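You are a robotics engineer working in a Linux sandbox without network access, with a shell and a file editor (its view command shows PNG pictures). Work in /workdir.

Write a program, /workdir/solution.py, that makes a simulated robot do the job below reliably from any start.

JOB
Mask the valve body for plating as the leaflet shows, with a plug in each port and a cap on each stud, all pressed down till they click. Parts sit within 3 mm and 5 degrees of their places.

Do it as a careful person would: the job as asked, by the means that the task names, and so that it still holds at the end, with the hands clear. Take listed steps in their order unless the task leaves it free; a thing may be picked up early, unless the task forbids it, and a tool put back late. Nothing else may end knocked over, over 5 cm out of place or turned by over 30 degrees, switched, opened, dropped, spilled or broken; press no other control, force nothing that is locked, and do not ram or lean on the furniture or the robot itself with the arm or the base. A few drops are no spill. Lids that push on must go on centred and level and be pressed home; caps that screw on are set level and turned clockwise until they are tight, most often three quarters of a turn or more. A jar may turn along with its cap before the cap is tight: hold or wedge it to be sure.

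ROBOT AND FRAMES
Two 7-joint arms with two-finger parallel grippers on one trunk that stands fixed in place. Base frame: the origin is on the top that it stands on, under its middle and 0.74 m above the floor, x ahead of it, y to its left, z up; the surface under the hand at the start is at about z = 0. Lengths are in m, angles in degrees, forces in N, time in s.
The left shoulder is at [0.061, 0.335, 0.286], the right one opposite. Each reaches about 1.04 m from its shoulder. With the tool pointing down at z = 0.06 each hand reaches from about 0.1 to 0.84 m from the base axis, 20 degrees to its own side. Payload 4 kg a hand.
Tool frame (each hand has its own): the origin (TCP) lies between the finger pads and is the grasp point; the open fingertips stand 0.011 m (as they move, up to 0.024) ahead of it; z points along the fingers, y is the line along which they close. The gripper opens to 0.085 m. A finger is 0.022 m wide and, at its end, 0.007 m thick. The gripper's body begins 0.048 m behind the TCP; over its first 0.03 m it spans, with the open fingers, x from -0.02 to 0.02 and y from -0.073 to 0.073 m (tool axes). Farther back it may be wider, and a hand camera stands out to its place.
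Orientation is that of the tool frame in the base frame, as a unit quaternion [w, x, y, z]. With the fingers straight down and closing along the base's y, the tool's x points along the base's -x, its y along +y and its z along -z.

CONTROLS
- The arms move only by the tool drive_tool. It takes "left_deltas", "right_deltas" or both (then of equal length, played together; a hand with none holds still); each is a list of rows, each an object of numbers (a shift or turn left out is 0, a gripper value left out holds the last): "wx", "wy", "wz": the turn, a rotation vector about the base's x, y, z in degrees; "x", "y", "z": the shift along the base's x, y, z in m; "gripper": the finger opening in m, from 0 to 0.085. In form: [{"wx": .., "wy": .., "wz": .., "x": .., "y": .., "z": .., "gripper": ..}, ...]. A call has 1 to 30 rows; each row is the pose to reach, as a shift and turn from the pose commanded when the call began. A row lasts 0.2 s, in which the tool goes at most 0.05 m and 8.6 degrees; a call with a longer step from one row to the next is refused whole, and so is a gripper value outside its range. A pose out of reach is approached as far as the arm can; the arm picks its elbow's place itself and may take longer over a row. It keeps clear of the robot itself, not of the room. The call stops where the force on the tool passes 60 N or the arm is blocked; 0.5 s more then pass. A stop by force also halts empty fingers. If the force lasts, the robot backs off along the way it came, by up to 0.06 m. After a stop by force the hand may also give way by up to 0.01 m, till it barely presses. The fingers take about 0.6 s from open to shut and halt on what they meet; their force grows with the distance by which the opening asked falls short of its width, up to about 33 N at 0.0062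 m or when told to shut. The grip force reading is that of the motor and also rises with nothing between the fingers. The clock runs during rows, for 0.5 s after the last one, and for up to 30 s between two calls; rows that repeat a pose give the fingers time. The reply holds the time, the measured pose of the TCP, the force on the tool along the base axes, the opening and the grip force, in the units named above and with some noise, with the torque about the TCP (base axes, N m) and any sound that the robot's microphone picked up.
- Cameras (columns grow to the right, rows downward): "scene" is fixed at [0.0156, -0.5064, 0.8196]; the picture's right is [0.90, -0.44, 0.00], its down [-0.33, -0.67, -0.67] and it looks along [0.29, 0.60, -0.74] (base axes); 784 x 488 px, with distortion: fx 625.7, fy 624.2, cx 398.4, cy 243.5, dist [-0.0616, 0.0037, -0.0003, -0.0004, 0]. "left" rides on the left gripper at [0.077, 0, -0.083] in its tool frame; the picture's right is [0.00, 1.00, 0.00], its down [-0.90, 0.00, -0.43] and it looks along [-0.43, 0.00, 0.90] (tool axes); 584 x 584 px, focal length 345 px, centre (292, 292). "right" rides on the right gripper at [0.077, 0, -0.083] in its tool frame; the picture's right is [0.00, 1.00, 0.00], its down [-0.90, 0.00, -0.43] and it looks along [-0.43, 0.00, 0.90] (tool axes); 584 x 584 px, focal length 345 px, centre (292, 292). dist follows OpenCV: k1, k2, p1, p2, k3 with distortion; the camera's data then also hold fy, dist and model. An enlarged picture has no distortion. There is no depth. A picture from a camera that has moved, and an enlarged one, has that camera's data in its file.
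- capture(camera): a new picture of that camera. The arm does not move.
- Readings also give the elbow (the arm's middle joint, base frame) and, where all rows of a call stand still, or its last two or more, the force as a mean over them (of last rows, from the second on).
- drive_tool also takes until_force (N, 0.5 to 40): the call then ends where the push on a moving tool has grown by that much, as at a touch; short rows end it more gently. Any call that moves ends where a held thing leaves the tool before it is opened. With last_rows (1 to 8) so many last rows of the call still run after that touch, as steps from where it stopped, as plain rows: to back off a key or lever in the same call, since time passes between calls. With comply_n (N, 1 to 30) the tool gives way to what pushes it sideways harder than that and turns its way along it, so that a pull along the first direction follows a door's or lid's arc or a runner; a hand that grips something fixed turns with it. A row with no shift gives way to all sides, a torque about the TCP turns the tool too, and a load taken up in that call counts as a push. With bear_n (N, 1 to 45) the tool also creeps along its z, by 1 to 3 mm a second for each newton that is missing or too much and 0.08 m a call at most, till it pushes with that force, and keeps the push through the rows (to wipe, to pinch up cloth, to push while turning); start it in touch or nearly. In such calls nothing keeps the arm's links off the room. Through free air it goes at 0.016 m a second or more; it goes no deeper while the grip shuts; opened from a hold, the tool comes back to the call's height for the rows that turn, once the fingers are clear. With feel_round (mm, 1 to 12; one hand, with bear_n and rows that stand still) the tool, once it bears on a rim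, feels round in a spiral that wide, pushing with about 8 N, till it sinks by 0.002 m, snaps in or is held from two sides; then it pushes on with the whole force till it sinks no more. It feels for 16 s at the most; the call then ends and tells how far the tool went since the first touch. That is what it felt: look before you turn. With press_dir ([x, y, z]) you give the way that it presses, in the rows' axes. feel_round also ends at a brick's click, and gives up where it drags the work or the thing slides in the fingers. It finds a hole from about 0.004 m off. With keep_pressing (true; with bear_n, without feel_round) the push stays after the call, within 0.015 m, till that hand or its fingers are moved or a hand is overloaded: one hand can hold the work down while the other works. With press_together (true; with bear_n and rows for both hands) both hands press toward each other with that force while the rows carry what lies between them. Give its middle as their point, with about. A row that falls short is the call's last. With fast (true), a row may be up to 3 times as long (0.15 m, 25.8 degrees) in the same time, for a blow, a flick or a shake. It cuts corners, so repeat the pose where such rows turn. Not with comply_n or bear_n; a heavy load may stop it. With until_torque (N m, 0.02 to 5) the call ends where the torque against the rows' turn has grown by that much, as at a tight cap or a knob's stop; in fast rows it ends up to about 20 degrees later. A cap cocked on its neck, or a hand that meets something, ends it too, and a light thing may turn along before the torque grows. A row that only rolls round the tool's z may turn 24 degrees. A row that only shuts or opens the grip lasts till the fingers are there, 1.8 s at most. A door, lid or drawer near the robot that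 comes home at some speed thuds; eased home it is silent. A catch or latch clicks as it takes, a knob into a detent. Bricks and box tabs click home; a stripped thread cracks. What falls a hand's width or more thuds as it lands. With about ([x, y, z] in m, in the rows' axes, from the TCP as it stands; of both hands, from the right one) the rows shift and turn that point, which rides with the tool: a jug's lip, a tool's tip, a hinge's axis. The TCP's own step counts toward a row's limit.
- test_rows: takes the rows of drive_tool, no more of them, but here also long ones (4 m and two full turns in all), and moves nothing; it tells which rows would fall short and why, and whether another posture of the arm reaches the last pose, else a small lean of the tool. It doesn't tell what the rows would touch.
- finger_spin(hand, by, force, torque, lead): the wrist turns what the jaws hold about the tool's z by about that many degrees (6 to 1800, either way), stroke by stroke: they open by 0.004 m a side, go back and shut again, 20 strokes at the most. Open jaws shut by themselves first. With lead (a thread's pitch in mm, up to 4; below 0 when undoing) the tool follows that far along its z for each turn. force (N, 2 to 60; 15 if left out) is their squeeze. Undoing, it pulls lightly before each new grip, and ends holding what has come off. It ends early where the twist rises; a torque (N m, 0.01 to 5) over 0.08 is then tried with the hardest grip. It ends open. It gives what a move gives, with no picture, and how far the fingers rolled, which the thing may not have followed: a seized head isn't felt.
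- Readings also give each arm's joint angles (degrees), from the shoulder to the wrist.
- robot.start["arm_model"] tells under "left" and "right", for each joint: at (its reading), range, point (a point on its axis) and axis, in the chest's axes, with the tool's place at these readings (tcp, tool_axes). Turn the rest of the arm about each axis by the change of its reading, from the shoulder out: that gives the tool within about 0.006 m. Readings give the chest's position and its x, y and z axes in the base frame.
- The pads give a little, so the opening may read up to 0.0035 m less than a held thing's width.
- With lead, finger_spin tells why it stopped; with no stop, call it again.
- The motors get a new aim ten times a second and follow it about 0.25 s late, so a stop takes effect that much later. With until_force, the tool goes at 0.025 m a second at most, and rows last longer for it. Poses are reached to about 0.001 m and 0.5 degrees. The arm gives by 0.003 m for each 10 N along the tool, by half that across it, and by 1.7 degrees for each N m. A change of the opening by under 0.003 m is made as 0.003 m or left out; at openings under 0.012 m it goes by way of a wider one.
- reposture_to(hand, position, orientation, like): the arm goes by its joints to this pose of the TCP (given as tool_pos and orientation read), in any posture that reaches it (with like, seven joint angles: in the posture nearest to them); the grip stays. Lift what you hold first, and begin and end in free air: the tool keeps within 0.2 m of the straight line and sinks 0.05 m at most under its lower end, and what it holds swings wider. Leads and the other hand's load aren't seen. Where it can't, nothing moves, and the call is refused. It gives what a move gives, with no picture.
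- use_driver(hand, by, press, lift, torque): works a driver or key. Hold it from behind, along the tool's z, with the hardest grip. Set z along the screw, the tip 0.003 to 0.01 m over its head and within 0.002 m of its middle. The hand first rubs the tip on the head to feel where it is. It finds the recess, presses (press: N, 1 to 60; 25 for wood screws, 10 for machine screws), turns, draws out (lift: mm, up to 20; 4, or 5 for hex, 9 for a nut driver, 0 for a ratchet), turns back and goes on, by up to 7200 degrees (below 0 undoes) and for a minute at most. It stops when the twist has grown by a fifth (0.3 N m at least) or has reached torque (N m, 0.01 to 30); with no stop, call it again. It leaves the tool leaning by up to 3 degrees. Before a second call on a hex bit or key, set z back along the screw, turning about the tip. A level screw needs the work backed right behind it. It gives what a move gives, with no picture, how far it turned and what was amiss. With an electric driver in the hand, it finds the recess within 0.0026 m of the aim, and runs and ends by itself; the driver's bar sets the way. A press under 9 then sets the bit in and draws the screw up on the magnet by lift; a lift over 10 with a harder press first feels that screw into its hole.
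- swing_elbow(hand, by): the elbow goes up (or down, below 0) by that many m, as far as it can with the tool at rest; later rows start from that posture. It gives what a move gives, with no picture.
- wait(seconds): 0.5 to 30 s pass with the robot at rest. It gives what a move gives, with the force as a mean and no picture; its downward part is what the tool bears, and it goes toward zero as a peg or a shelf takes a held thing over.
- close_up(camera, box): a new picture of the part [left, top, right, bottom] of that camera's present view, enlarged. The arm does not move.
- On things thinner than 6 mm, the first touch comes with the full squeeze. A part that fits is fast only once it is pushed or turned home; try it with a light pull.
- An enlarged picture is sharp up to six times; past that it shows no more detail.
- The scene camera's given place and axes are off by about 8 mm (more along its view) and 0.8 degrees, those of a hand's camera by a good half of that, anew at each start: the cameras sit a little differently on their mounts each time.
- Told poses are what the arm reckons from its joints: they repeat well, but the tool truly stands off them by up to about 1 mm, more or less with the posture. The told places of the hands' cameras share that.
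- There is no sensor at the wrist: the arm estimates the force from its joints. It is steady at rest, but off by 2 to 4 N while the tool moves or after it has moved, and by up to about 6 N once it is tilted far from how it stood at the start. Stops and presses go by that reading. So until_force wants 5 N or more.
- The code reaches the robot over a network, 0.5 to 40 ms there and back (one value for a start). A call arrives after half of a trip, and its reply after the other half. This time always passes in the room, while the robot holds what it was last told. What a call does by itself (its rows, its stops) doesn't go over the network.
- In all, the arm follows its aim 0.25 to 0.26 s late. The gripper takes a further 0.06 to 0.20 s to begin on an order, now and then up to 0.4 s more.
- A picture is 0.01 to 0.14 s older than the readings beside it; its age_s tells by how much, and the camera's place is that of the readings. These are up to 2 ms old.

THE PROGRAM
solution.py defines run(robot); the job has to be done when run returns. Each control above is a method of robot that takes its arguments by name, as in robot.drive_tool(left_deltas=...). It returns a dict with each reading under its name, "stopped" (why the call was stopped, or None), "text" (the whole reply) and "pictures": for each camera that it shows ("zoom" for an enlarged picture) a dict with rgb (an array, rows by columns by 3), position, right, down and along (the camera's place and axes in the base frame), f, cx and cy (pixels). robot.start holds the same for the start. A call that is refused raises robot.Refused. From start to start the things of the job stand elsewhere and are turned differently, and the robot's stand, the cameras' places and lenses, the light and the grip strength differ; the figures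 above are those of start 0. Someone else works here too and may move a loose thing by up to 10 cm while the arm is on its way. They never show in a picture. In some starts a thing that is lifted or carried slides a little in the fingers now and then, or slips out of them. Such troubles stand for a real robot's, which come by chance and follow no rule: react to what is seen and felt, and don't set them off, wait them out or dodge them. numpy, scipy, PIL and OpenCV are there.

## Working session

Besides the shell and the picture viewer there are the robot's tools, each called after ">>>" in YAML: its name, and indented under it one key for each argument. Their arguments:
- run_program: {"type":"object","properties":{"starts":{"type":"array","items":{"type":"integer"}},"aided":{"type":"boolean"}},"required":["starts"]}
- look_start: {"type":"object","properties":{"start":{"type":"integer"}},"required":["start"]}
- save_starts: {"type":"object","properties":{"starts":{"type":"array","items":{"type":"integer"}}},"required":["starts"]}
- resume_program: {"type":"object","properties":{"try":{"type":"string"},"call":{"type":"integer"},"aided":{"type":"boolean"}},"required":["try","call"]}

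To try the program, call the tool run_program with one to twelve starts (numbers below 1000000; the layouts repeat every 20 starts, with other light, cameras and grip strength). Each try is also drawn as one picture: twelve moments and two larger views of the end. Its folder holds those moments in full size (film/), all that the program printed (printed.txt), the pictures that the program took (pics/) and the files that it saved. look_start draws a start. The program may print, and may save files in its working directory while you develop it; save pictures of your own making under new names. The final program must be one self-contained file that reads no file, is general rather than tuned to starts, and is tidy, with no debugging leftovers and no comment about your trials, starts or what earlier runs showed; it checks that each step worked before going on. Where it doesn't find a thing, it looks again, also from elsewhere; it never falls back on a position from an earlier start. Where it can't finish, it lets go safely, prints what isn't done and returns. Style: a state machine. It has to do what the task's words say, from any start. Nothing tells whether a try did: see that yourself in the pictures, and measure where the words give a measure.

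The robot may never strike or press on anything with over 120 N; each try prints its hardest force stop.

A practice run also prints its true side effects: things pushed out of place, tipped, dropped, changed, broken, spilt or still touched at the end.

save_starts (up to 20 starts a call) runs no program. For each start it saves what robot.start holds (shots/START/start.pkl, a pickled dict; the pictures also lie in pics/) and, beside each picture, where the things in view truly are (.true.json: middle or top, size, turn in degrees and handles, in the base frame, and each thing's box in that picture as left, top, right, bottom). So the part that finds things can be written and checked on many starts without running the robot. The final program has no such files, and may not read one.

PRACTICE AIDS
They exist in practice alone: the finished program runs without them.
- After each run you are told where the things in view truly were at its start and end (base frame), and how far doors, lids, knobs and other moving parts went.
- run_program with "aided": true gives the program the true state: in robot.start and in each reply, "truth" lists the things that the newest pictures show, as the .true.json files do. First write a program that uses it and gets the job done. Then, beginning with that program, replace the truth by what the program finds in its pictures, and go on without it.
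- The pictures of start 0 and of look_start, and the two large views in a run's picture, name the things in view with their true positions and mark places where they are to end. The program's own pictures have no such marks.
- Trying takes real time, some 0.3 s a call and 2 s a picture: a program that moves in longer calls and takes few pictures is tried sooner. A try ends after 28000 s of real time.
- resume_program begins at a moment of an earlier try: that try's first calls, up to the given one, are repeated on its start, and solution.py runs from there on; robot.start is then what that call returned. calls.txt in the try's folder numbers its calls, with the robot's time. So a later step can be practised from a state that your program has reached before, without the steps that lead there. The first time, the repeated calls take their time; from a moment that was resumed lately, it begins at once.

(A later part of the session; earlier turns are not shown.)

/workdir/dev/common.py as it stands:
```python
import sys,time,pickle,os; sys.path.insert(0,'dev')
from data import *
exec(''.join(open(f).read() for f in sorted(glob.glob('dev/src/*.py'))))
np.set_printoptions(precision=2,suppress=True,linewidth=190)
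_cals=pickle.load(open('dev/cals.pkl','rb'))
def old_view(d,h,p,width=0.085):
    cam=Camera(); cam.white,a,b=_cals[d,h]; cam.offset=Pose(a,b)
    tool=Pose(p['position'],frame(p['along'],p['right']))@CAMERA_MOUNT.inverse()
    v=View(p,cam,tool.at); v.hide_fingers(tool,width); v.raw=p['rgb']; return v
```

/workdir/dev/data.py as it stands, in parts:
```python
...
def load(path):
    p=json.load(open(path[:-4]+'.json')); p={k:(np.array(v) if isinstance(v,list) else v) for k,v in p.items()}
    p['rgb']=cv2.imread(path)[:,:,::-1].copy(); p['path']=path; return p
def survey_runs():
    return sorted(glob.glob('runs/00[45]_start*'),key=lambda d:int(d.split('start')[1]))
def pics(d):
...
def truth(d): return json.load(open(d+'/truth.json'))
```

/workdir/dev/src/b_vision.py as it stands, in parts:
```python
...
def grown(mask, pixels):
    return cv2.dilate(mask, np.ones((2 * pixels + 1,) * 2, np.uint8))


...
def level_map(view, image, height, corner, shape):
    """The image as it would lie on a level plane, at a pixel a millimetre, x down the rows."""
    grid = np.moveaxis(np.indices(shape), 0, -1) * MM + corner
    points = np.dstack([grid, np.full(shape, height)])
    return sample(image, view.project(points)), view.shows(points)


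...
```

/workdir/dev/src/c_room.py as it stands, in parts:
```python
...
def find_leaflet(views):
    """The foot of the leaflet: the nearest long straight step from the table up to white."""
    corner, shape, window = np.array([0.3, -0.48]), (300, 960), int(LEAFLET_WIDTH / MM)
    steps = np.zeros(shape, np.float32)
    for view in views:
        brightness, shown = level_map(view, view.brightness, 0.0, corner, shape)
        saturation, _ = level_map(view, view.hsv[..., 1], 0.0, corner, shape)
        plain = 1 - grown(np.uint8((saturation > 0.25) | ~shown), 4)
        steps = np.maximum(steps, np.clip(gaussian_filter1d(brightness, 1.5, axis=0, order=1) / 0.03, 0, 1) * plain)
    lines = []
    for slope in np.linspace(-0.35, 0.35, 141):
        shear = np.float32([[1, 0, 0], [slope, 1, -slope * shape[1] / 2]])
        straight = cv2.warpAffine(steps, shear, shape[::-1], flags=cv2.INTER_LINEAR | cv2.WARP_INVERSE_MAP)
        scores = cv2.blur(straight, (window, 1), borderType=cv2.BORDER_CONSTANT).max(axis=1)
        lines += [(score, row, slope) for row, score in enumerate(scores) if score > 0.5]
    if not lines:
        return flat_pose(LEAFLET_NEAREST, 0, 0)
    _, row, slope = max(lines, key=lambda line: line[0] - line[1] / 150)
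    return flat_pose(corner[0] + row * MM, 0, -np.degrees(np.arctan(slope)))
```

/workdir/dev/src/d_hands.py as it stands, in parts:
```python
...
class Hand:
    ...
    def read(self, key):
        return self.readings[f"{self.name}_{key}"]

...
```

```bash
cd /workdir && cat dev/data.py dev/views.py dev/t_leaf.py dev/mont.py; ls runs; ls runs/005_start0 runs/005_start0/pics shots/0 shots/0/pics; python3 -c "
import json
t=json.load(open('runs/005_start0/truth.json'))
for x in t: print(x)
"; nproc; free -g
```

```text
import glob, json, os, numpy as np, cv2
def load(path):
    p=json.load(open(path[:-4]+'.json')); p={k:(np.array(v) if isinstance(v,list) else v) for k,v in p.items()}
    p['rgb']=cv2.imread(path)[:,:,::-1].copy(); p['path']=path; return p
def survey_runs():
    return sorted(glob.glob('runs/00[45]_start*'),key=lambda d:int(d.split('start')[1]))
def pics(d):
    out=[]; hand=None
    for f in sorted(glob.glob(d+'/pics/*.png')):
        n=os.path.basename(f)[:-4]
        if n.startswith('000'): continue
        kind=n.split('_')[1]
        if kind!='zoom': hand=kind
        out.append((hand,kind=='zoom',load(f)))
    return out
def truth(d): return json.load(open(d+'/truth.json'))
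import sys,glob,pickle; sys.path.insert(0,'dev')
from data import load
def run_views(d):
    recs=pickle.load(open(d+'/views.pkl','rb')); files=[f for f in sorted(glob.glob(d+'/pics/*.png')) if '/000_' not in f]
    assert len(recs)==len(files),(len(recs),len(files))
    return {int(f.split('/')[-1].split('_')[0]):(r,f) for r,f in zip(recs,files)}
exec(open('dev/common.py').read())
for d in survey_runs():
    L=[t for t in truth(d) if t['name']=='masking leaflet'][0]; a=np.radians(L['yaw']+90); n=np.array([np.cos(a),np.sin(a)])
    x0=(np.array(L['centre'][:2])@n-L['size'][1]/2)/n[0]
    vs=[old_view(d,h,p) for h,z,p in pics(d) if not z]; t=time.time(); f=find_leaflet(vs)
    print(d,'true %.3f %.0f'%(x0,L['yaw']+90),'found %.3f %.1f'%(f.at[0],bearing(f.axes[:,0])),[round(find_leaflet([v]).at[0],3) for v in vs[::2]],'%.1fs'%(time.time()-t))
import sys,cv2,numpy as np
out,cols,size=sys.argv[1],int(sys.argv[2]),int(sys.argv[3]); ims=[]
for f in sys.argv[4:]:
    im=cv2.imread(f); s=size/max(im.shape[:2]); im=cv2.resize(im,None,fx=s,fy=s,interpolation=cv2.INTER_AREA)
    c=np.zeros((size,size,3),np.uint8); c[:im.shape[0],:im.shape[1]]=im[:size,:size]
    cv2.putText(c,f.split('/')[-1][:-4],(4,14),0,0.5,(0,255,0),1); ims.append(c)
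while len(ims)%cols: ims.append(ims[0]*0)
cv2.imwrite(out,np.vstack([np.hstack(ims[i:i+cols]) for i in range(0,len(ims),cols)]))
002_start0
003_start0
004_start13
004_start17
005_start0
005_start1
005_start11
005_start12
005_start14
005_start18
005_start19
005_start2
005_start6
005_start7
005_start8
005_start9
006_start0
007_start0
008_start0
009_start0
runs/005_start0:
calls.txt
film
film.png
log.txt
pics
printed.txt
solution.py
truth.json

runs/005_start0/pics:
000_left.json
000_left.png
000_right.json
000_right.png
000_scene.json
000_scene.png
015_right.json
015_right.png
017_right.json
017_right.png
021_zoom.json
021_zoom.png
024_zoom.json
024_zoom.png
027_zoom.json
027_zoom.png
031_zoom.json
031_zoom.png
038_left.json
038_left.png
040_left.json
040_left.png
044_zoom.json
044_zoom.png
047_zoom.json
047_zoom.png
050_zoom.json
050_zoom.png
054_zoom.json
054_zoom.png

shots/0:
pics
start.pkl

shots/0/pics:
000_left.json
000_left.png
000_left.true.json
000_right.json
000_right.png
000_right.true.json
000_scene.json
000_scene.png
000_scene.true.json
{'name': 'valve body', 'centre': [0.173, -0.079, 0.032], 'size': [0.15, 0.084, 0.064], 'yaw': 45.0, 'tilt': 0, 'foot_top_z': [0.0, 0.064]}
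{'name': 'large masking plug', 'centre': [0.331, -0.006, 0.01], 'size': [0.023, 0.023, 0.041], 'yaw': 162.0, 'tilt': 104, 'foot_top_z': [-0.008, 0.029]}
{'name': 'large masking plug', 'centre': [0.186, 0.174, 0.01], 'size': [0.023, 0.023, 0.041], 'yaw': 136.0, 'tilt': 104, 'foot_top_z': [-0.006, 0.026]}
{'name': 'small masking plug', 'centre': [0.304, 0.165, 0.008], 'size': [0.018, 0.018, 0.041], 'yaw': 20.0, 'tilt': 97, 'foot_top_z': [-0.005, 0.022]}
{'name': 'small masking plug', 'centre': [0.414, -0.065, 0.008], 'size': [0.018, 0.018, 0.041], 'yaw': 3.0, 'tilt': 97, 'foot_top_z': [-0.005, 0.022]}
{'name': 'masking cap', 'centre': [0.217, 0.039, 0.009], 'size': [0.017, 0.017, 0.028], 'yaw': 64.0, 'tilt': 90, 'foot_top_z': [0.0, 0.017]}
{'name': 'masking cap', 'centre': [0.342, -0.066, 0.009], 'size': [0.017, 0.017, 0.028], 'yaw': 144.0, 'tilt': 90, 'foot_top_z': [0.0, 0.018]}
{'name': 'masking cap', 'centre': [0.271, 0.032, 0.009], 'size': [0.017, 0.017, 0.028], 'yaw': 127.0, 'tilt': 90, 'foot_top_z': [0.0, 0.017]}
{'name': 'masking leaflet', 'centre': [0.573, -0.095, 0.133], 'size': [0.42, 0.193, 0.265], 'yaw': -96.0, 'tilt': 0, 'foot_top_z': [0.0, 0.265]}
{'name': 'barrel gear wheel', 'centre': [0.29, 0.64, 0.065], 'size': [0.162, 0.161, 0.131], 'yaw': -90.0, 'tilt': 0, 'foot_top_z': [0.0, 0.131]}
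{'name': 'cap board', 'centre': [0.28, -0.22, 0.012], 'size': [0.05, 0.14, 0.024], 'yaw': -90.0, 'tilt': 0, 'foot_top_z': [0.0, 0.024]}
{'name': 'contact rod', 'centre': [0.367, 0.474, 0.074], 'size': [0.024, 0.024, 0.131], 'yaw': -90.0, 'tilt': 0, 'foot_top_z': [0.009, 0.14]}
{'name': 'punched panel', 'centre': [0.23, 0.81, 0.053], 'size': [0.048, 0.005, 0.09], 'yaw': -90.0, 'tilt': 0, 'foot_top_z': [0.008, 0.098]}
{'name': 'punched panel', 'centre': [0.264, 0.81, 0.053], 'size': [0.048, 0.005, 0.09], 'yaw': -90.0, 'tilt': 0, 'foot_top_z': [0.008, 0.098]}
{'name': 'spacer', 'centre': [0.243, 0.474, 0.026], 'size': [0.018, 0.018, 0.016], 'yaw': -90.0, 'tilt': 0, 'foot_top_z': [0.018, 0.034]}
{'name': 'punched panel', 'centre': [0.298, 0.81, 0.053], 'size': [0.048, 0.005, 0.09], 'yaw': -90.0, 'tilt': 0, 'foot_top_z': [0.008, 0.098]}
{'name': 'punched panel', 'centre': [0.332, 0.81, 0.053], 'size': [0.048, 0.005, 0.09], 'yaw': -90.0, 'tilt': 0, 'foot_top_z': [0.008, 0.098]}
{'name': 'plug holder', 'centre': [0.295, 0.1, 0.011], 'size': [0.05, 0.176, 0.022], 'yaw': -90.0, 'tilt': 0, 'foot_top_z': [0.0, 0.022]}
{'name': 'thumb nut', 'centre': [0.367, 0.306, 0.026], 'size': [0.03, 0.03, 0.016], 'yaw': -90.0, 'tilt': 0, 'foot_top_z': [0.018, 0.034]}
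{'name': 'thumb nut', 'centre': [0.305, 0.306, 0.026], 'size': [0.03, 0.03, 0.016], 'yaw': -90.0, 'tilt': 0, 'foot_top_z': [0.018, 0.034]}
{'name': 'thumb nut', 'centre': [0.243, 0.306, 0.026], 'size': [0.03, 0.03, 0.016], 'yaw': -90.0, 'tilt': 0, 'foot_top_z': [0.018, 0.034]}
{'name': 'rod cap', 'centre': [0.367, 0.362, 0.028], 'size': [0.019, 0.019, 0.016], 'yaw': -90.0, 'tilt': 0, 'foot_top_z': [0.02, 0.036]}
{'name': 'orange plug', 'centre': [0.29, -0.483, 0.007], 'size': [0.013, 0.013, 0.058], 'yaw': 90.0, 'tilt': 90, 'foot_top_z': [0.0, 0.013]}
{'name': 'contact disc', 'centre': [0.305, 0.362, 0.022], 'size': [0.036, 0.036, 0.008], 'yaw': -90.0, 'tilt': 0, 'foot_top_z': [0.018, 0.026]}
{'name': 'black plug', 'centre': [0.21, -0.433, 0.007], 'size': [0.013, 0.013, 0.058], 'yaw': 90.0, 'tilt': 90, 'foot_top_z': [0.0, 0.013]}
{'name': 'spacer', 'centre': [0.243, 0.362, 0.026], 'size': [0.018, 0.018, 0.016], 'yaw': -90.0, 'tilt': 0, 'foot_top_z': [0.018, 0.034]}
{'name': 'spacer', 'centre': [0.243, 0.418, 0.026], 'size': [0.018, 0.018, 0.016], 'yaw': -90.0, 'tilt': 0, 'foot_top_z': [0.018, 0.034]}
2
               total        used        free      shared  buff/cache   available
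Mem:               3           0           3           0           0           3
Swap:              0           0           0
```

View /workdir/start0/pics/000_scene.png

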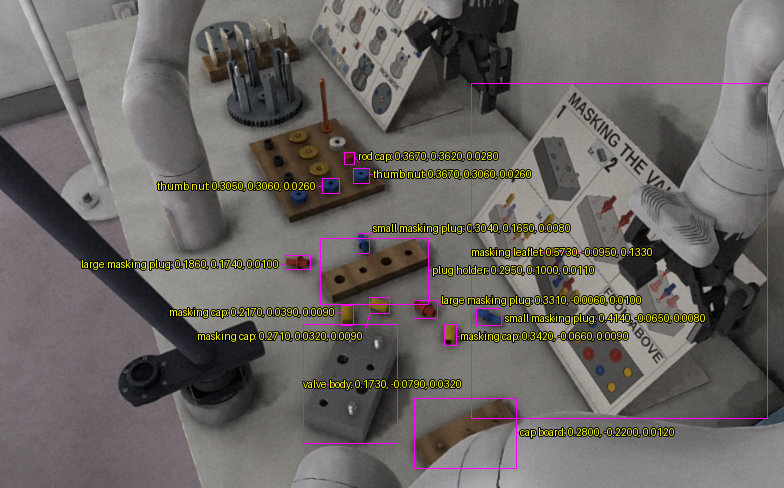

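```bash
cd /workdir && python3 dev/mont.py dev/a.png 4 440 $(for s in 005_start0 005_start14 005_start18; do ls runs/$s/pics/*.png | grep -v 000_ | grep -v zoom; done) && cat runs/005_start0/solution.py | tail -40
```

```text
    return np.stack([pic['cx']+pic['f']*(d@pic['right'])/z,pic['cy']+pic['f']*(d@pic['down'])/z],-1)
def told(pose):
    p,R=pose; return dict(position=p+R@CAMERA_PLACE,right=R[:,1],down=R@[-0.9033,0,-0.429],along=R@[-0.429,0,0.9033],f=345.2,cx=292,cy=292)
def run(robot):
    rig=Rig(robot); L,Rr=rig.hands["left"],rig.hands["right"]; log=open('log.txt','w')
    truth={t['name']:t for t in robot.start['truth']}
    V=np.array(truth['valve body']['centre']); V[2]=0.042
    def st(h,tag): print(tag,h.name,'t',rig.last['t'],'p',h.read('tool_pos'),'q',h.read('joint angles'),'elbow',h.read('elbow'),file=log,flush=True)
    def park(h): 
        p=np.array([0.22,h.side*0.62,0.36]); R=orient(h.easy_yaw((p,DOWN)))
        h.go((p,R)); st(h,'park')
        if abs(h.read('joint angles')[2])>15:
            x,y,z,w=Rotation.from_matrix(R).as_quat()
            try: rig.last=robot.reposture_to(hand=h.name,position=list(map(float,p)),orientation=list(map(float,(w,x,y,z))),like=[-60,0,0,93,0,87,0])
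            except robot.Refused as e: print('REFUSED',e)
            st(h,'reposture')
    order=sorted(rig.hands.values(),key=lambda h:-h.side*h.pose[0][1])
    for h in order:
        p,R=h.pose; h.go((np.array([min(p[0],0.42),p[1],0.36]),R)); park(h)
    allt={}
    for h in order:
        for cam in ([0.33,0.15*h.side,0.45],[0.13,0.19*h.side,0.42]):
            R=orient(0,[0,25.4,0]); h.go((np.array(cam)-R@CAMERA_PLACE,R)); st(h,'survey')
            r=robot.capture(camera=h.name)
            for t in r['truth']: allt[(t['name'],tuple(t['centre']))]=t
        mid=h.easy_yaw((V,DOWN))
        for dy,tilt,dist in [(-90,25,0.2),(-90,0,0.2),(0,0,0.25),(90,0,0.2)]:
            for extra in (0,0.04,0.08):
                yaw=mid+h.side*dy
                R=turn([0,0,yaw])@turn([0,tilt,0])@DOWN
                ray=R@unit([-0.3 if tilt==0 else -0.4,0,0.95]); pose=(V-ray*(dist+extra)-R@CAMERA_PLACE,R)
                t=h.test(pose)
                if t=='every row is in reach': break
                print('TEST',h.name,dy,extra,t[:330],file=log)
            else: continue
            h.go(pose); st(h,f'cal{dy}')
            w=150*0.2/(dist+extra); u=np.clip(proj(told(h.pose),V),w,584-w)
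            robot.close_up(camera=h.name,box=[int(b) for b in (u[0]-w,u[1]-w,u[0]+w,u[1]+w)])
        park(h)
    json.dump(list(allt.values()),open('truth.json','w'))
```

View /workdir/dev/a.png

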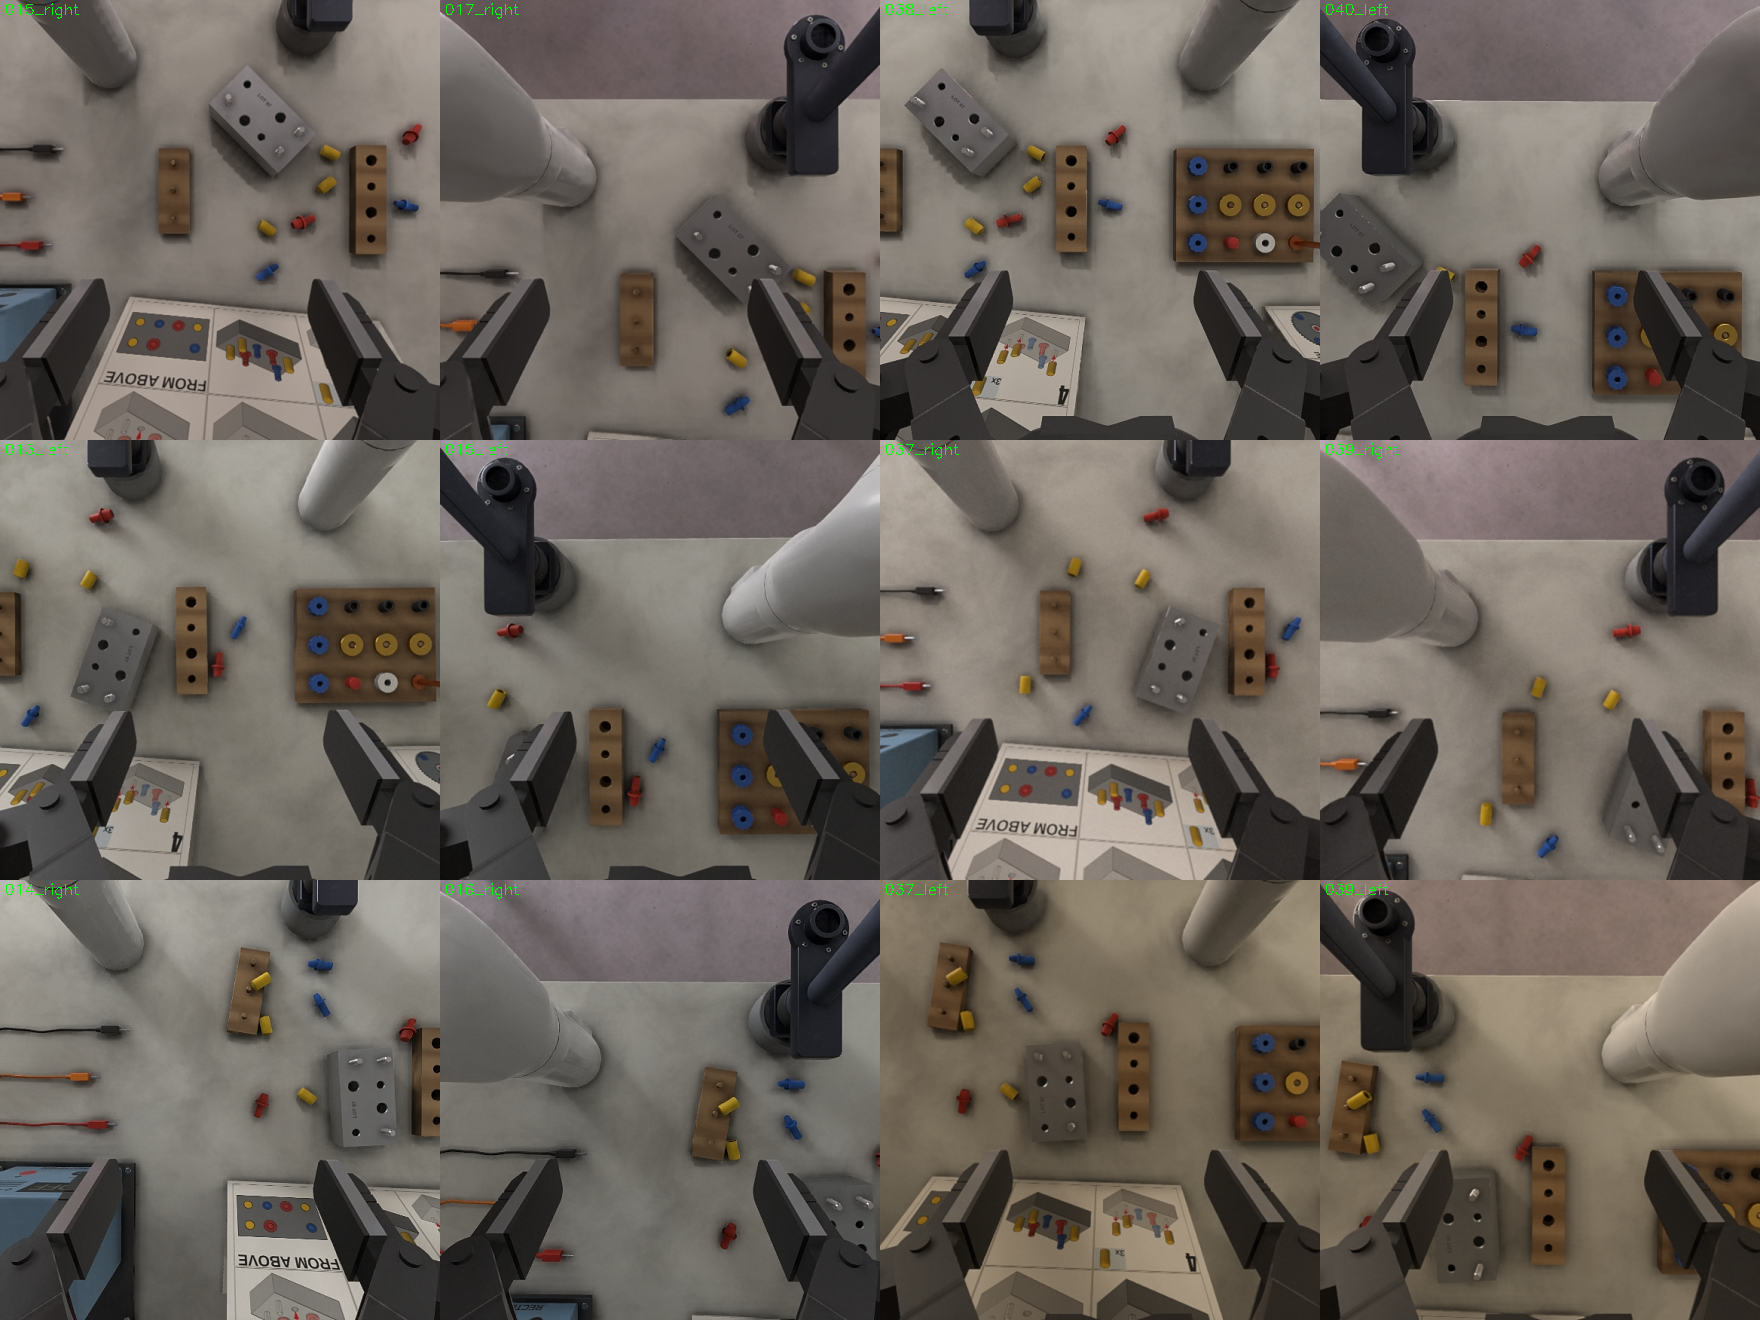

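```bash
cd /workdir && cat > dev/t_leaf2.py <<'E'
exec(open('dev/common.py').read())
ims=[]
for d in survey_runs():
    L=[t for t in truth(d) if t['name']=='masking leaflet'][0]; a=np.radians(L['yaw']+90); n=np.array([np.cos(a),np.sin(a)])
    x0=(np.array(L['centre'][:2])@n-L['size'][1]/2)/n[0]
    vs=[old_view(d,h,p) for h,z,p in pics(d) if not z][::2]
    row=[]
    for view in vs:
        corner, shape = np.array([0.3, -0.48]), (250, 960)
        b, shown = level_map(view, view.brightness, 0.0, corner, shape)
        s, _ = level_map(view, view.hsv[..., 1], 0.0, corner, shape)
        plain = 1 - grown(np.uint8((s > 0.25) | ~shown), 4)
        g=gaussian_filter1d(b, 1.5, axis=0, order=1)
        row.append(np.clip(g/0.06,0,1)*plain*255)
    ims.append(cv2.resize(np.hstack(row),None,fx=.5,fy=.5,interpolation=cv2.INTER_AREA))
cv2.imwrite('dev/a.png',np.hstack([np.vstack(ims[:7]),np.vstack(ims[7:])]))
E
python3 dev/t_leaf2.py
```

```text
[ WARN:0@3.760] global loadsave.cpp:1063 imwrite_ Unsupported depth image for selected encoder is fallbacked to CV_8U.
```

View /workdir/dev/a.png

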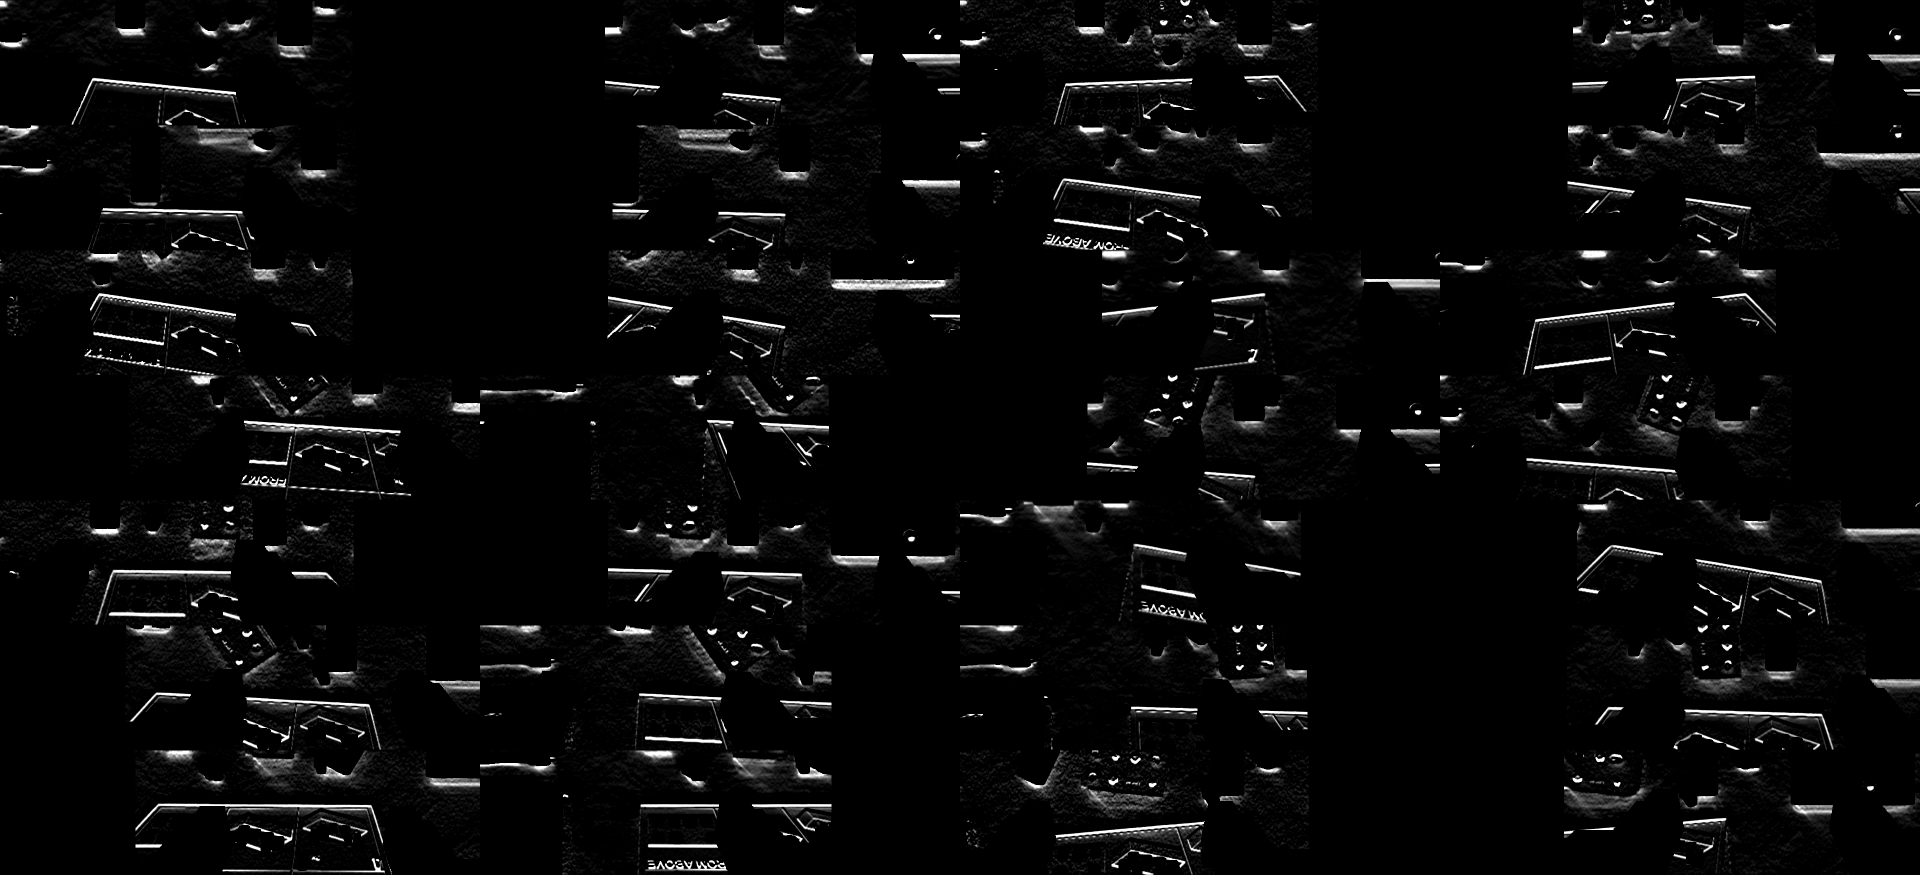

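```bash
cd /workdir && python3 - <<'E'
import re
p='dev/src/c_room.py'; s=open(p).read()
s=s.replace("""        steps = np.maximum(steps, np.clip(gaussian_filter1d(brightness, 1.5, axis=0, order=1) / 0.03, 0, 1) * plain)
""","""        rise = gaussian_filter1d(brightness, 1.5, axis=0, order=1)
        crisp = np.minimum(rise, rise - gaussian_filter1d(rise, 5, axis=0))
        steps = np.maximum(steps, np.clip(crisp / 0.015 - 0.5, 0, 1) * plain)
""")
s=s.replace("if score > 0.5]","if score > 0.35]").replace("line[0] - line[1] / 150","line[0] - line[1] / 300")
open(p,'w').write(s)
E
python3 dev/t_leaf.py
```

```text
runs/005_start0 true 0.486 -6 found 0.486 -5.4 [np.float64(0.486), np.float64(0.416)] 1.0s
runs/005_start1 true 0.471 -1 found 0.475 -1.4 [np.float64(0.473), np.float64(0.475)] 0.9s
runs/005_start2 true 0.431 -9 found 0.433 -8.5 [np.float64(0.43), np.float64(0.36)] 1.0s
runs/005_start6 true 0.392 -4 found 0.392 -4.3 [np.float64(0.392), np.float64(0.392)] 0.9s
runs/005_start7 true 0.443 -1 found 0.446 -0.9 [np.float64(0.444), np.float64(0.444)] 0.9s
runs/005_start8 true 0.443 -3 found 0.446 -3.1 [np.float64(0.445), np.float64(0.446)] 0.9s
runs/005_start9 true 0.411 0 found 0.410 -0.0 [np.float64(0.41), np.float64(0.409)] 0.9s
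runs/005_start11 true 0.459 2 found 0.460 2.0 [np.float64(0.458), np.float64(0.458)] 0.9s
runs/005_start12 true 0.445 -8 found 0.445 -8.0 [np.float64(0.444), np.float64(0.445)] 1.0s
runs/004_start13 true 0.405 7 found 0.404 7.1 [np.float64(0.353), np.float64(0.404)] 1.1s
runs/005_start14 true 0.491 -5 found 0.494 -4.9 [np.float64(0.494), np.float64(0.491)] 1.0s
runs/004_start17 true 0.410 -10 found 0.415 -9.6 [np.float64(0.412), np.float64(0.414)] 0.9s
runs/005_start18 true 0.467 -2 found 0.471 -2.0 [np.float64(0.468), np.float64(0.47)] 1.2s
runs/005_start19 true 0.445 5 found 0.446 5.1 [np.float64(0.445), np.float64(0.444)] 0.9s
```

```bash
cd /workdir; cut -c1-200 runs/008_start0/log.txt | sed -n '20,200p'
```

```text
[ 74.56  21.94   0.   100.55   0.    57.51  -0.  ] [-0.64 -0.26 -0.1 ]
cal left t 88.8 p [0.1568, -0.0834, 0.1496] q [76.6, 26.2, 0.0, 104.4, 0.0, 49.5, -92.2] F [-0.7, 0.5, 0.6] w 0.0851 g 0.1
[ 76.82  26.13   0.   104.32   0.    49.55 -92.26] [-0.03  0.07 -0.12]
cal left 0.0001604943395686364 [172.15 -78.8   42.03]
park left t 98.4 p [0.18, 0.6303, 0.3399] q [-61.8, 1.8, 6.9, 98.6, -0.2, 79.6, 0.5] F [-0.1, 0.4, 1.2] w 0.0851 g 0.0
===== large plug [ 0.33 -0.01  0.01]
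over left t 108.1 p [0.331, -0.0061, 0.2095] q [48.8, 22.4, -2.7, 97.4, 0.9, 60.4, 128.2] F [-1.1, 1.1, -0.8] w 0.0851 g 0.1
[np.float64(0.9140518417462483), np.float64(0.29678362573099415)]
[329.84  -5.84  10.38] [-0.31  0.92 -0.23]
refit 1.0 [-0.19 -0.03  0.16] [-0.3   0.93 -0.23]
down left t 121.6 p [0.3329, -0.0164, 0.0282] q [50.8, 40.8, -1.4, 107.3, 2.1, 31.8, 17.9] F [-1.4, 1.3, 1.0] w 0.0363 g 0.0
err [-0.39  0.58  0.99]
grip left t 122.7 p [0.3329, -0.0164, 0.0281] q [50.8, 40.8, -1.4, 107.3, 2.1, 31.8, 17.9] F [-1.5, 1.3, 1.1] w 0.0189 g 32.7
held [ 8.95 -0.11 12.9 ] [-0.97 -0.    0.23]
lift left t 124.4 p [0.3334, -0.0174, 0.2269] q [50.4, 22.3, -1.8, 93.8, 0.8, 63.7, 19.2] F [-1.3, -0.3, -0.9] w 0.0189 g 32.8
held seen 0.5439469320066335 [ 6.37  0.75 15.36] [-0.98  0.03  0.2 ]
offer left t 132.2 p [0.3026, 0.0807, 0.1805] q [-15.1, 51.5, -4.1, 140.5, -77.6, 72.7, -4.7] F [-3.3, 0.1, 1.9] w 0.0189 g 32.7
pre-take right t 140.0 p [0.3213, 0.0305, 0.2507] q [31.8, 19.5, -3.1, 101.6, -32.4, 61.0, -21.4] F [0.0, -0.7, -1.4] w 0.0276 g 0.1
A 0.70 [ 0.51  3.29 21.4 ] [ 0.01 -0.05 -1.  ]
B 0.67 [-1.52 -1.59 30.14] [ 0.07 -0.01 -1.  ]
AB 0.58 [ 0.34 -1.65 27.83] [ 0.04  0.01 -1.  ]
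take right t 145.8 p [0.3108, 0.0501, 0.2108] q [33.9, 22.8, -4.6, 105.1, -34.5, 53.0, -20.1] F [-0.3, -0.2, 1.4] w 0.0276 g 0.0
err [-0.14  0.16 -0.31]
grip right t 147.1 p [0.311, 0.0502, 0.2112] q [33.8, 22.9, -4.8, 105.0, -34.5, 53.2, -19.6] F [-1.2, -0.7, 1.2] w 0.0108 g 32.8
A left t 147.1 p [0.3024, 0.0803, 0.1803] q [-15.0, 51.5, -4.1, 140.4, -77.6, 72.7, -4.9] F [-3.9, -1.0, 0.9] w 0.0205 g 32.3
released right t 148.2 p [0.311, 0.05, 0.2108] q [33.8, 22.9, -4.7, 104.9, -34.3, 53.3, -19.8] F [-1.2, -1.0, -0.1] w 0.0099 g 32.9
heldB [-0.05 -0.12 47.21] [-0.  0. -1.]
B 0.48 [-6.08 -0.57 60.17] [-0.15 -0.05 -0.99]
AB 0.50 [-0.33 -1.63 48.21] [ 0.03  0.02 -1.  ]
park left t 155.4 p [0.18, 0.63, 0.3397] q [-60.4, 1.7, 8.4, 98.7, -0.3, 79.6, 0.8] F [0.0, -1.2, 0.0] w 0.0373 g 0.0
hover right t 159.2 p [0.1702, -0.0498, 0.1177] q [65.1, 17.4, -3.6, 128.5, 1.5, 34.2, -3.6] F [-1.4, 0.3, 1.1] w 0.0099 g 32.6
valve [-0.47  0.15  0.  ] [1.   0.42 0.   0.72]
B 0.53 [-3.91 -0.82 58.56] [-0.15 -0.06 -0.99]
top right t 160.2 p [0.1699, -0.0498, 0.0919] q [65.5, 21.3, -3.3, 130.4, 2.0, 28.3, -4.6] F [-2.7, -2.1, 1.6] w 0.0099 g 32.4
1 above 15.9 [ 0.06 -0.1 ] [-1.6, -3.2, 0.0] 0.0099 []
2 above 13.7 [-0.04 -0.  ] [-2.2, -1.9, 0.5] 0.0099 []
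3 above 11.6 [ 0.16 -0.2 ] [-1.2, -0.6, 1.0] 0.0099 []
4 above 9.6 [ 0.26 -0.4 ] [-0.1, -0.9, 1.3] 0.0099 []
5 above 7.6 [ 0.36 -0.7 ] [-0.1, -0.4, 0.6] 0.0113 []
6 above 6.1 [ 0.56 -0.5 ] [1.5, -2.6, 2.6] 0.0115 []
7 above 4.3 [ 0.56 -0.6 ] [-0.4, -1.9, 1.3] 0.0115 []
8 above 3.5 [ 0.66 -0.4 ] [0.1, -3.7, 4.4] 0.0115 []
9 above 3.4 [ 0.56 -0.5 ] [0.3, -3.9, 8.8] 0.0115 []
10 above 3.3 [ 0.56 -0.4 ] [0.0, -4.8, 14.2] 0.0115 []
11 above 3.2 [ 0.66 -0.4 ] [-0.4, -5.7, 19.4] 0.0115 []
12 above 2.0 [ 0.86 -1.  ] [-0.2, -7.2, 22.0] 0.0115 ['heard: snap']
13 above 0.9 [ 0.86 -0.7 ] [-1.4, -7.3, 24.5] 0.0115 []
14 above -0.3 [ 1.06 -0.4 ] [-1.1, -7.5, 26.5] 0.0115 []
15 above -2.4 [ 1.06 -0.  ] [-0.5, -7.2, 27.4] 0.0115 []
16 above -3.9 [1.56 0.4 ] [-0.7, -7.5, 29.4] 0.0115 []
17 above -4.8 [1.36 0.4 ] [-0.3, -5.9, 32.3] 0.0115 []
t: 176.1
left_tool_pos: [0.1798, 0.6302, 0.3397]
left_orientation: [0.0, 0.829, 0.559, 0.0]
left_force: [0.0, -1.0, 0.1]
left_torque: [0.3, -0.02, -0.21]
left_gripper_width: 0.0373
left_grasp_force: 0.1
left_joint angles: [-60.4, 1.7, 8.4, 98.7, -0.3, 79.6, 0.8]
left_elbow: [0.0619, 0.345, 0.7059]
right_tool_pos: [0.1711, -0.0495, 0.0692]
right_orientation: [0.001, 0.841, 0.542, 0.001]
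right_force: [-0.3, -5.9, 32.3]
right_torque: [-0.26, -0.22, 0.15]
right_gripper_width: 0.0115
right_grasp_force: 32.8
right_joint angles: [66.2, 25.0, -2.5, 131.7, 2.9, 23.3, -5.6]
right_elbow: [0.1359, -0.1701, 0.667]
right joints allow a turn about the tool's z of: [230.0, -250.0]
chest position: [0.0, 0.0001, 0.2857]
chest axes: [[1.0, 0.0, 0.0002], [0.0, 1.0, -0.0001], [-0.0002, 0.0001, 1.0]]
['stopped', 'text', 't', 'left_tool_pos', 'left_orientation', 'left_force', 'left_torque', 'left_gripper_width', 'left_grasp_force', 'left_joint angles', 'left_elbow', 'right_tool_pos', 'right_orienta
unload right t 177.0 p [0.1712, -0.0495, 0.0692] q [66.2, 25.0, -2.5, 131.7, 2.9, 23.3, -5.6] F [0.8, -2.6, 12.1] w 0.0115 g 32.8
park right t 188.3 p [0.1795, -0.6302, 0.3403] q [-62.3, 1.9, 6.5, 98.5, -0.2, 79.9, 0.4] F [-0.2, 0.4, 0.2] w 0.0237 g 0.1
===== small plug [0.3  0.17 0.01]
over left t 197.9 p [0.3041, 0.165, 0.2081] q [31.1, 5.8, -3.2, 120.7, 0.7, 53.5, 145.3] F [-1.0, 2.6, 0.3] w 0.0373 g 0.1
[np.float64(0.9140401146131805), np.float64(0.5294117647058824)]
[302.95 165.03   8.51] [ 0.21  0.97 -0.13]
refit 1.0 [-0.18  0.27  0.1 ] [ 0.21  0.97 -0.13]
down left t 209.9 p [0.3002, 0.1545, 0.0272] q [35.3, 32.1, -0.3, 134.3, -0.8, 13.5, 67.4] F [-0.5, 1.2, 1.7] w 0.032 g 0.0
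err [-0.01  0.82 -0.21]
grip left t 211.2 p [0.3002, 0.1545, 0.0271] q [35.3, 32.1, -0.3, 134.3, -0.8, 13.5, 67.4] F [-0.5, 1.2, 1.7] w 0.0173 g 32.8
held [ 9.14 -0.18 15.9 ] [-0.99 -0.    0.12]
lift left t 213.2 p [0.3005, 0.1528, 0.2275] q [34.3, 4.7, -2.1, 117.7, 0.3, 57.7, 66.3] F [-1.5, 0.3, -0.1] w 0.0173 g 32.9
held seen 0.8923841059602649 [ 9.56  0.89 14.02] [-0.99  0.01  0.12]
offer left t 222.2 p [0.3037, 0.0823, 0.1825] q [-13.1, 44.0, -4.0, 139.7, -76.2, 68.9, -13.0] F [-4.5, 0.6, 1.7] w 0.0173 g 32.9
pre-take right t 230.1 p [0.3217, 0.0308, 0.2494] q [32.0, 19.3, -2.9, 102.1, -32.8, 60.2, -21.0] F [-0.5, -0.9, 0.6] w 0.0276 g 0.1
A 0.70 [  0.14 -10.27  34.63] [-0.01  0.13 -0.99]
B 0.76 [-0.33 -3.69 26.85] [ 0.06  0.03 -1.  ]
AB 0.73 [-0.08 -3.74 27.64] [ 0.01  0.03 -1.  ]
take right t 235.8 p [0.3108, 0.049, 0.2116] q [33.9, 22.5, -4.4, 105.6, -34.9, 52.7, -19.6] F [-0.6, -1.6, 2.2] w 0.0276 g 0.1
err [-0.4  -0.82  0.72]
grip right t 237.3 p [0.3111, 0.0503, 0.2129] q [33.6, 22.5, -4.7, 105.4, -35.1, 52.9, -18.9] F [-0.8, 1.7, 4.6] w 0.0115 g 32.7
A left t 237.3 p [0.3034, 0.0816, 0.1825] q [-13.0, 44.1, -4.1, 139.7, -76.4, 68.9, -12.8] F [-4.5, -2.8, 0.2] w 0.0168 g 32.2
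released right t 238.6 p [0.3109, 0.0489, 0.2113] q [33.8, 22.6, -4.5, 105.3, -34.7, 53.0, -19.3] F [-0.5, -0.8, 2.0] w 0.0115 g 33.0
heldB [ 0.56 -0.77 48.19] [-0.  0. -1.]
B 0.63 [-2.73 -0.55 55.57] [-0.07 -0.05 -1.  ]
AB 0.59 [ 0.41 -0.84 48.92] [-0.   -0.02 -1.  ]
park left t 246.3 p [0.1795, 0.6311, 0.3407] q [-56.7, 1.7, 12.2, 98.6, -0.3, 79.7, 0.8] F [-0.6, -0.7, -1.6] w 0.0324 g 0.1
hover right t 250.2 p [0.1193, -0.1032, 0.1184] q [74.3, 10.6, -0.8, 139.2, 0.2, 30.4, -9.3] F [-0.5, -1.8, -1.1] w 0.0113 g 32.9
valve [-0.08  0.61  0.  ] [1.   1.   0.78 1.  ]
B 0.66 [ 1.02 -0.73 52.54] [-0.03 -0.04 -1.  ]
top right t 254.0 p [0.12, -0.1013, 0.0928] q [74.2, 15.7, -0.9, 141.0, 0.5, 23.7, -9.6] F [-1.2, -1.0, 0.3] w 0.0113 g 33.2
1 above 16.8 [-0.39  0.49] [-0.4, -1.0, -0.3] 0.0113 []
2 above 13.6 [-0.49 -0.11] [-0.6, -3.0, -0.7] 0.0113 []
3 above 13.1 [-0.49 -0.21] [-0.9, -2.7, 1.3] 0.0113 []
4 above 11.1 [ 0.01 -0.71] [-0.8, -5.5, 4.7] 0.0113 []
5 above 9.0 [ 0.01 -0.71] [-1.9, -4.0, 4.4] 0.0115 []
6 above 6.6 [-0.09 -1.11] [-2.5, -2.9, 2.0] 0.0115 []
7 above 4.7 [-0.09 -0.91] [-1.9, -2.7, 3.0] 0.0115 []
8 above 4.3 [-0.09 -0.91] [-1.7, -3.0, 7.1] 0.0115 []
9 above 4.2 [-0.09 -0.81] [-1.9, -3.9, 13.9] 0.0115 []
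10 above 4.1 [-0.09 -0.41] [-2.1, -4.6, 19.6] 0.0115 []
11 above 2.7 [ 0.11 -1.31] [-2.3, -5.6, 19.8] 0.0115 ['heard: snap']
12 above 2.4 [ 0.21 -1.11] [-2.5, -6.4, 25.0] 0.0115 []
13 above 0.8 [ 0.31 -0.41] [-2.9, -6.2, 25.3] 0.0115 []
14 above -1.3 [ 0.21 -0.11] [-3.0, -6.6, 26.1] 0.0115 []
15 above -2.4 [0.31 0.29] [-3.2, -5.9, 26.2] 0.0115 []
16 above -4.4 [0.61 0.29] [-2.3, -5.2, 27.5] 0.0115 []
17 above -5.6 [0.51 0.59] [-0.8, -4.9, 29.7] 0.0115 []
t: 269.8
left_tool_pos: [0.18, 0.6305, 0.3405]
left_orientation: [-0.001, 0.828, 0.561, 0.0]
left_force: [-0.6, -0.8, -1.7]
left_torque: [0.32, -0.16, -0.22]
left_gripper_width: 0.0324
left_grasp_force: 0.1
left_joint angles: [-56.6, 1.7, 12.2, 98.7, -0.2, 79.7, 0.6]
left_elbow: [0.0631, 0.344, 0.7063]
right_tool_pos: [0.1201, -0.1008, 0.0693]
right_orientation: [-0.002, 0.837, 0.548, 0.002]
right_force: [-0.8, -4.9, 29.7]
right_torque: [0.09, -0.16, 0.16]
right_gripper_width: 0.0115
right_grasp_force: 32.9
right_joint angles: [74.5, 20.4, -0.7, 143.2, 1.2, 16.1, -9.9]
right_elbow: [0.104, -0.19, 0.68]
right joints allow a turn about the tool's z of: [230.0, -270.0]
chest position: [0.0, 0.0001, 0.2857]
chest axes: [[1.0, 0.0, 0.0001], [0.0, 1.0, -0.0001], [-0.0001, 0.0001, 1.0]]
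['stopped', 'text', 't', 'left_tool_pos', 'left_orientation', 'left_force', 'left_torque', 'left_gripper_width', 'left_grasp_force', 'left_joint angles', 'left_elbow', 'right_tool_pos', 'right_orienta
unload right t 270.8 p [0.1201, -0.1008, 0.0693] q [74.5, 20.4, -0.7, 143.2, 1.2, 16.2, -9.9] F [-0.4, -2.1, 5.5] w 0.0115 g 32.9
park right t 282.7 p [0.1797, -0.6306, 0.34] q [-61.1, 1.9, 8.0, 98.6, -0.5, 79.8, 0.9] F [-1.0, -0.6, 0.8] w 0.0237 g 0.1
===== cap [ 0.34 -0.07  0.01]
over left t 292.2 p [0.3418, -0.0659, 0.2083] q [53.7, 28.9, -1.1, 86.8, 0.6, 64.4, 125.3] F [-1.3, 2.8, 0.1] w 0.0324 g 0.1
[np.float64(0.9794238683127572), np.float64(0.9381443298969072)]
[341.35 -66.4    8.44] [0.59 0.81 0.  ]
ends [np.float32(-0.19912927), np.float32(0.12160104)]
refit 1.0 [-0.34  0.46 -0.08] [ 0.59  0.81 -0.  ]
down left t 303.0 p [0.3332, -0.0762, 0.0266] q [56.7, 44.8, 1.2, 97.4, -1.4, 37.8, 71.4] F [-2.1, 0.1, 2.8] w 0.0324 g 0.1
err [-0.17  0.26 -0.83]
grip left t 304.3 p [0.3332, -0.0762, 0.0265] q [56.7, 44.8, 1.2, 97.4, -1.4, 37.8, 71.4] F [-2.1, -0.1, 2.7] w 0.0136 g 33.2
held [ 1.11 -0.29 18.11] [-1.  0.  0.]
lift left t 306.2 p [0.3339, -0.0762, 0.2282] q [57.2, 28.1, 1.7, 84.1, -0.5, 67.7, 70.5] F [-1.2, 2.2, -1.3] w 0.0131 g 32.3
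held seen 0.47019867549668876 [ 2.27 -0.16 17.5 ] [-1.   -0.    0.05]
offer left t 315.9 p [0.3025, 0.0858, 0.1779] q [-10.9, 38.3, -4.2, 138.4, -73.6, 64.5, -20.6] F [-4.0, 1.7, 0.7] w 0.0131 g 32.6
pre-take right t 323.5 p [0.3197, 0.0339, 0.244] q [31.7, 19.5, -4.1, 102.9, -32.7, 58.4, -21.4] F [0.1, -1.0, -0.6] w 0.0324 g 0.1
A 0.52 [ 1.01  7.96 19.21] [ 0.02 -0.16 -0.99]
B 0.81 [-1.86 -3.48 24.4 ] [ 0.52  0.1  -0.85]
AB 0.55 [ 2.   -2.97 28.56] [-0.01  0.03 -1.  ]
take right t 329.3 p [0.3094, 0.0532, 0.2038] q [34.1, 23.1, -5.5, 106.0, -34.3, 50.8, -20.5] F [0.6, -1.5, 1.5] w 0.0324 g 0.0
err [ 0.22 -0.02 -0.44]
grip right t 330.7 p [0.3097, 0.0542, 0.2047] q [34.0, 23.2, -5.6, 105.7, -34.2, 51.1, -20.3] F [0.2, 2.5, 2.5] w 0.0152 g 32.4
A left t 330.7 p [0.3024, 0.085, 0.1774] q [-10.8, 38.2, -4.2, 138.5, -73.9, 64.3, -20.5] F [-3.4, -0.6, -1.1] w 0.0145 g 32.8
released right t 332.0 p [0.3095, 0.0532, 0.204] q [34.0, 23.3, -5.6, 105.7, -34.1, 51.1, -20.2] F [0.5, -0.4, 0.7] w 0.0136 g 32.7
heldB [-0.37 -0.18 39.3 ] [-0.  0. -1.]
B 0.55 [-4.82 -0.38 52.86] [-0.24 -0.   -0.97]
AB 0.50 [-0.63 -0.16 41.2 ] [ 0.    0.05 -1.  ]
park left t 339.8 p [0.1794, 0.6303, 0.34] q [-56.0, 1.7, 13.0, 98.8, -0.4, 79.8, 0.8] F [-1.4, -0.9, -1.3] w 0.0313 g 0.2
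hover right t 343.6 p [0.1956, -0.0245, 0.1317] q [63.9, 18.8, -2.4, 121.9, 1.2, 39.3, -1.2] F [-2.2, 0.1, -0.2] w 0.0136 g 32.4
valve [-0.69 -1.    0.  ] [0.75 0.22 0.   0.69]
B 0.47 [ 2.28 -0.29 39.28] [ 0.19 -0.   -0.98]
top right t 347.5 p [0.1947, -0.0249, 0.1064] q [64.4, 22.1, -2.2, 123.7, 1.9, 34.4, -2.1] F [-3.8, 1.0, 4.5] w 0.0136 g 32.5
1 above 26.2 [0.45 0.08] [-2.8, -0.6, 9.7] 0.0136 []
2 above 26.1 [0.45 0.18] [-3.0, -1.1, 12.0] 0.0136 []
3 above 25.9 [0.25 0.48] [-4.1, -1.5, 16.4] 0.0136 []
4 above 17.2 [ 1.25 -0.02] [-0.2, -1.0, 2.7] 0.0163 []
5 above 15.1 [ 1.15 -0.02] [-0.5, 2.0, 0.1] 0.0168 []
6 above 13.8 [ 1.15 -0.02] [-0.9, 2.2, 2.1] 0.0168 []
7 above 11.5 [ 1.35 -0.12] [0.7, 2.4, 2.3] 0.0168 []
8 above 9.2 [ 1.25 -0.32] [-0.2, 2.0, 1.9] 0.0168 []
```

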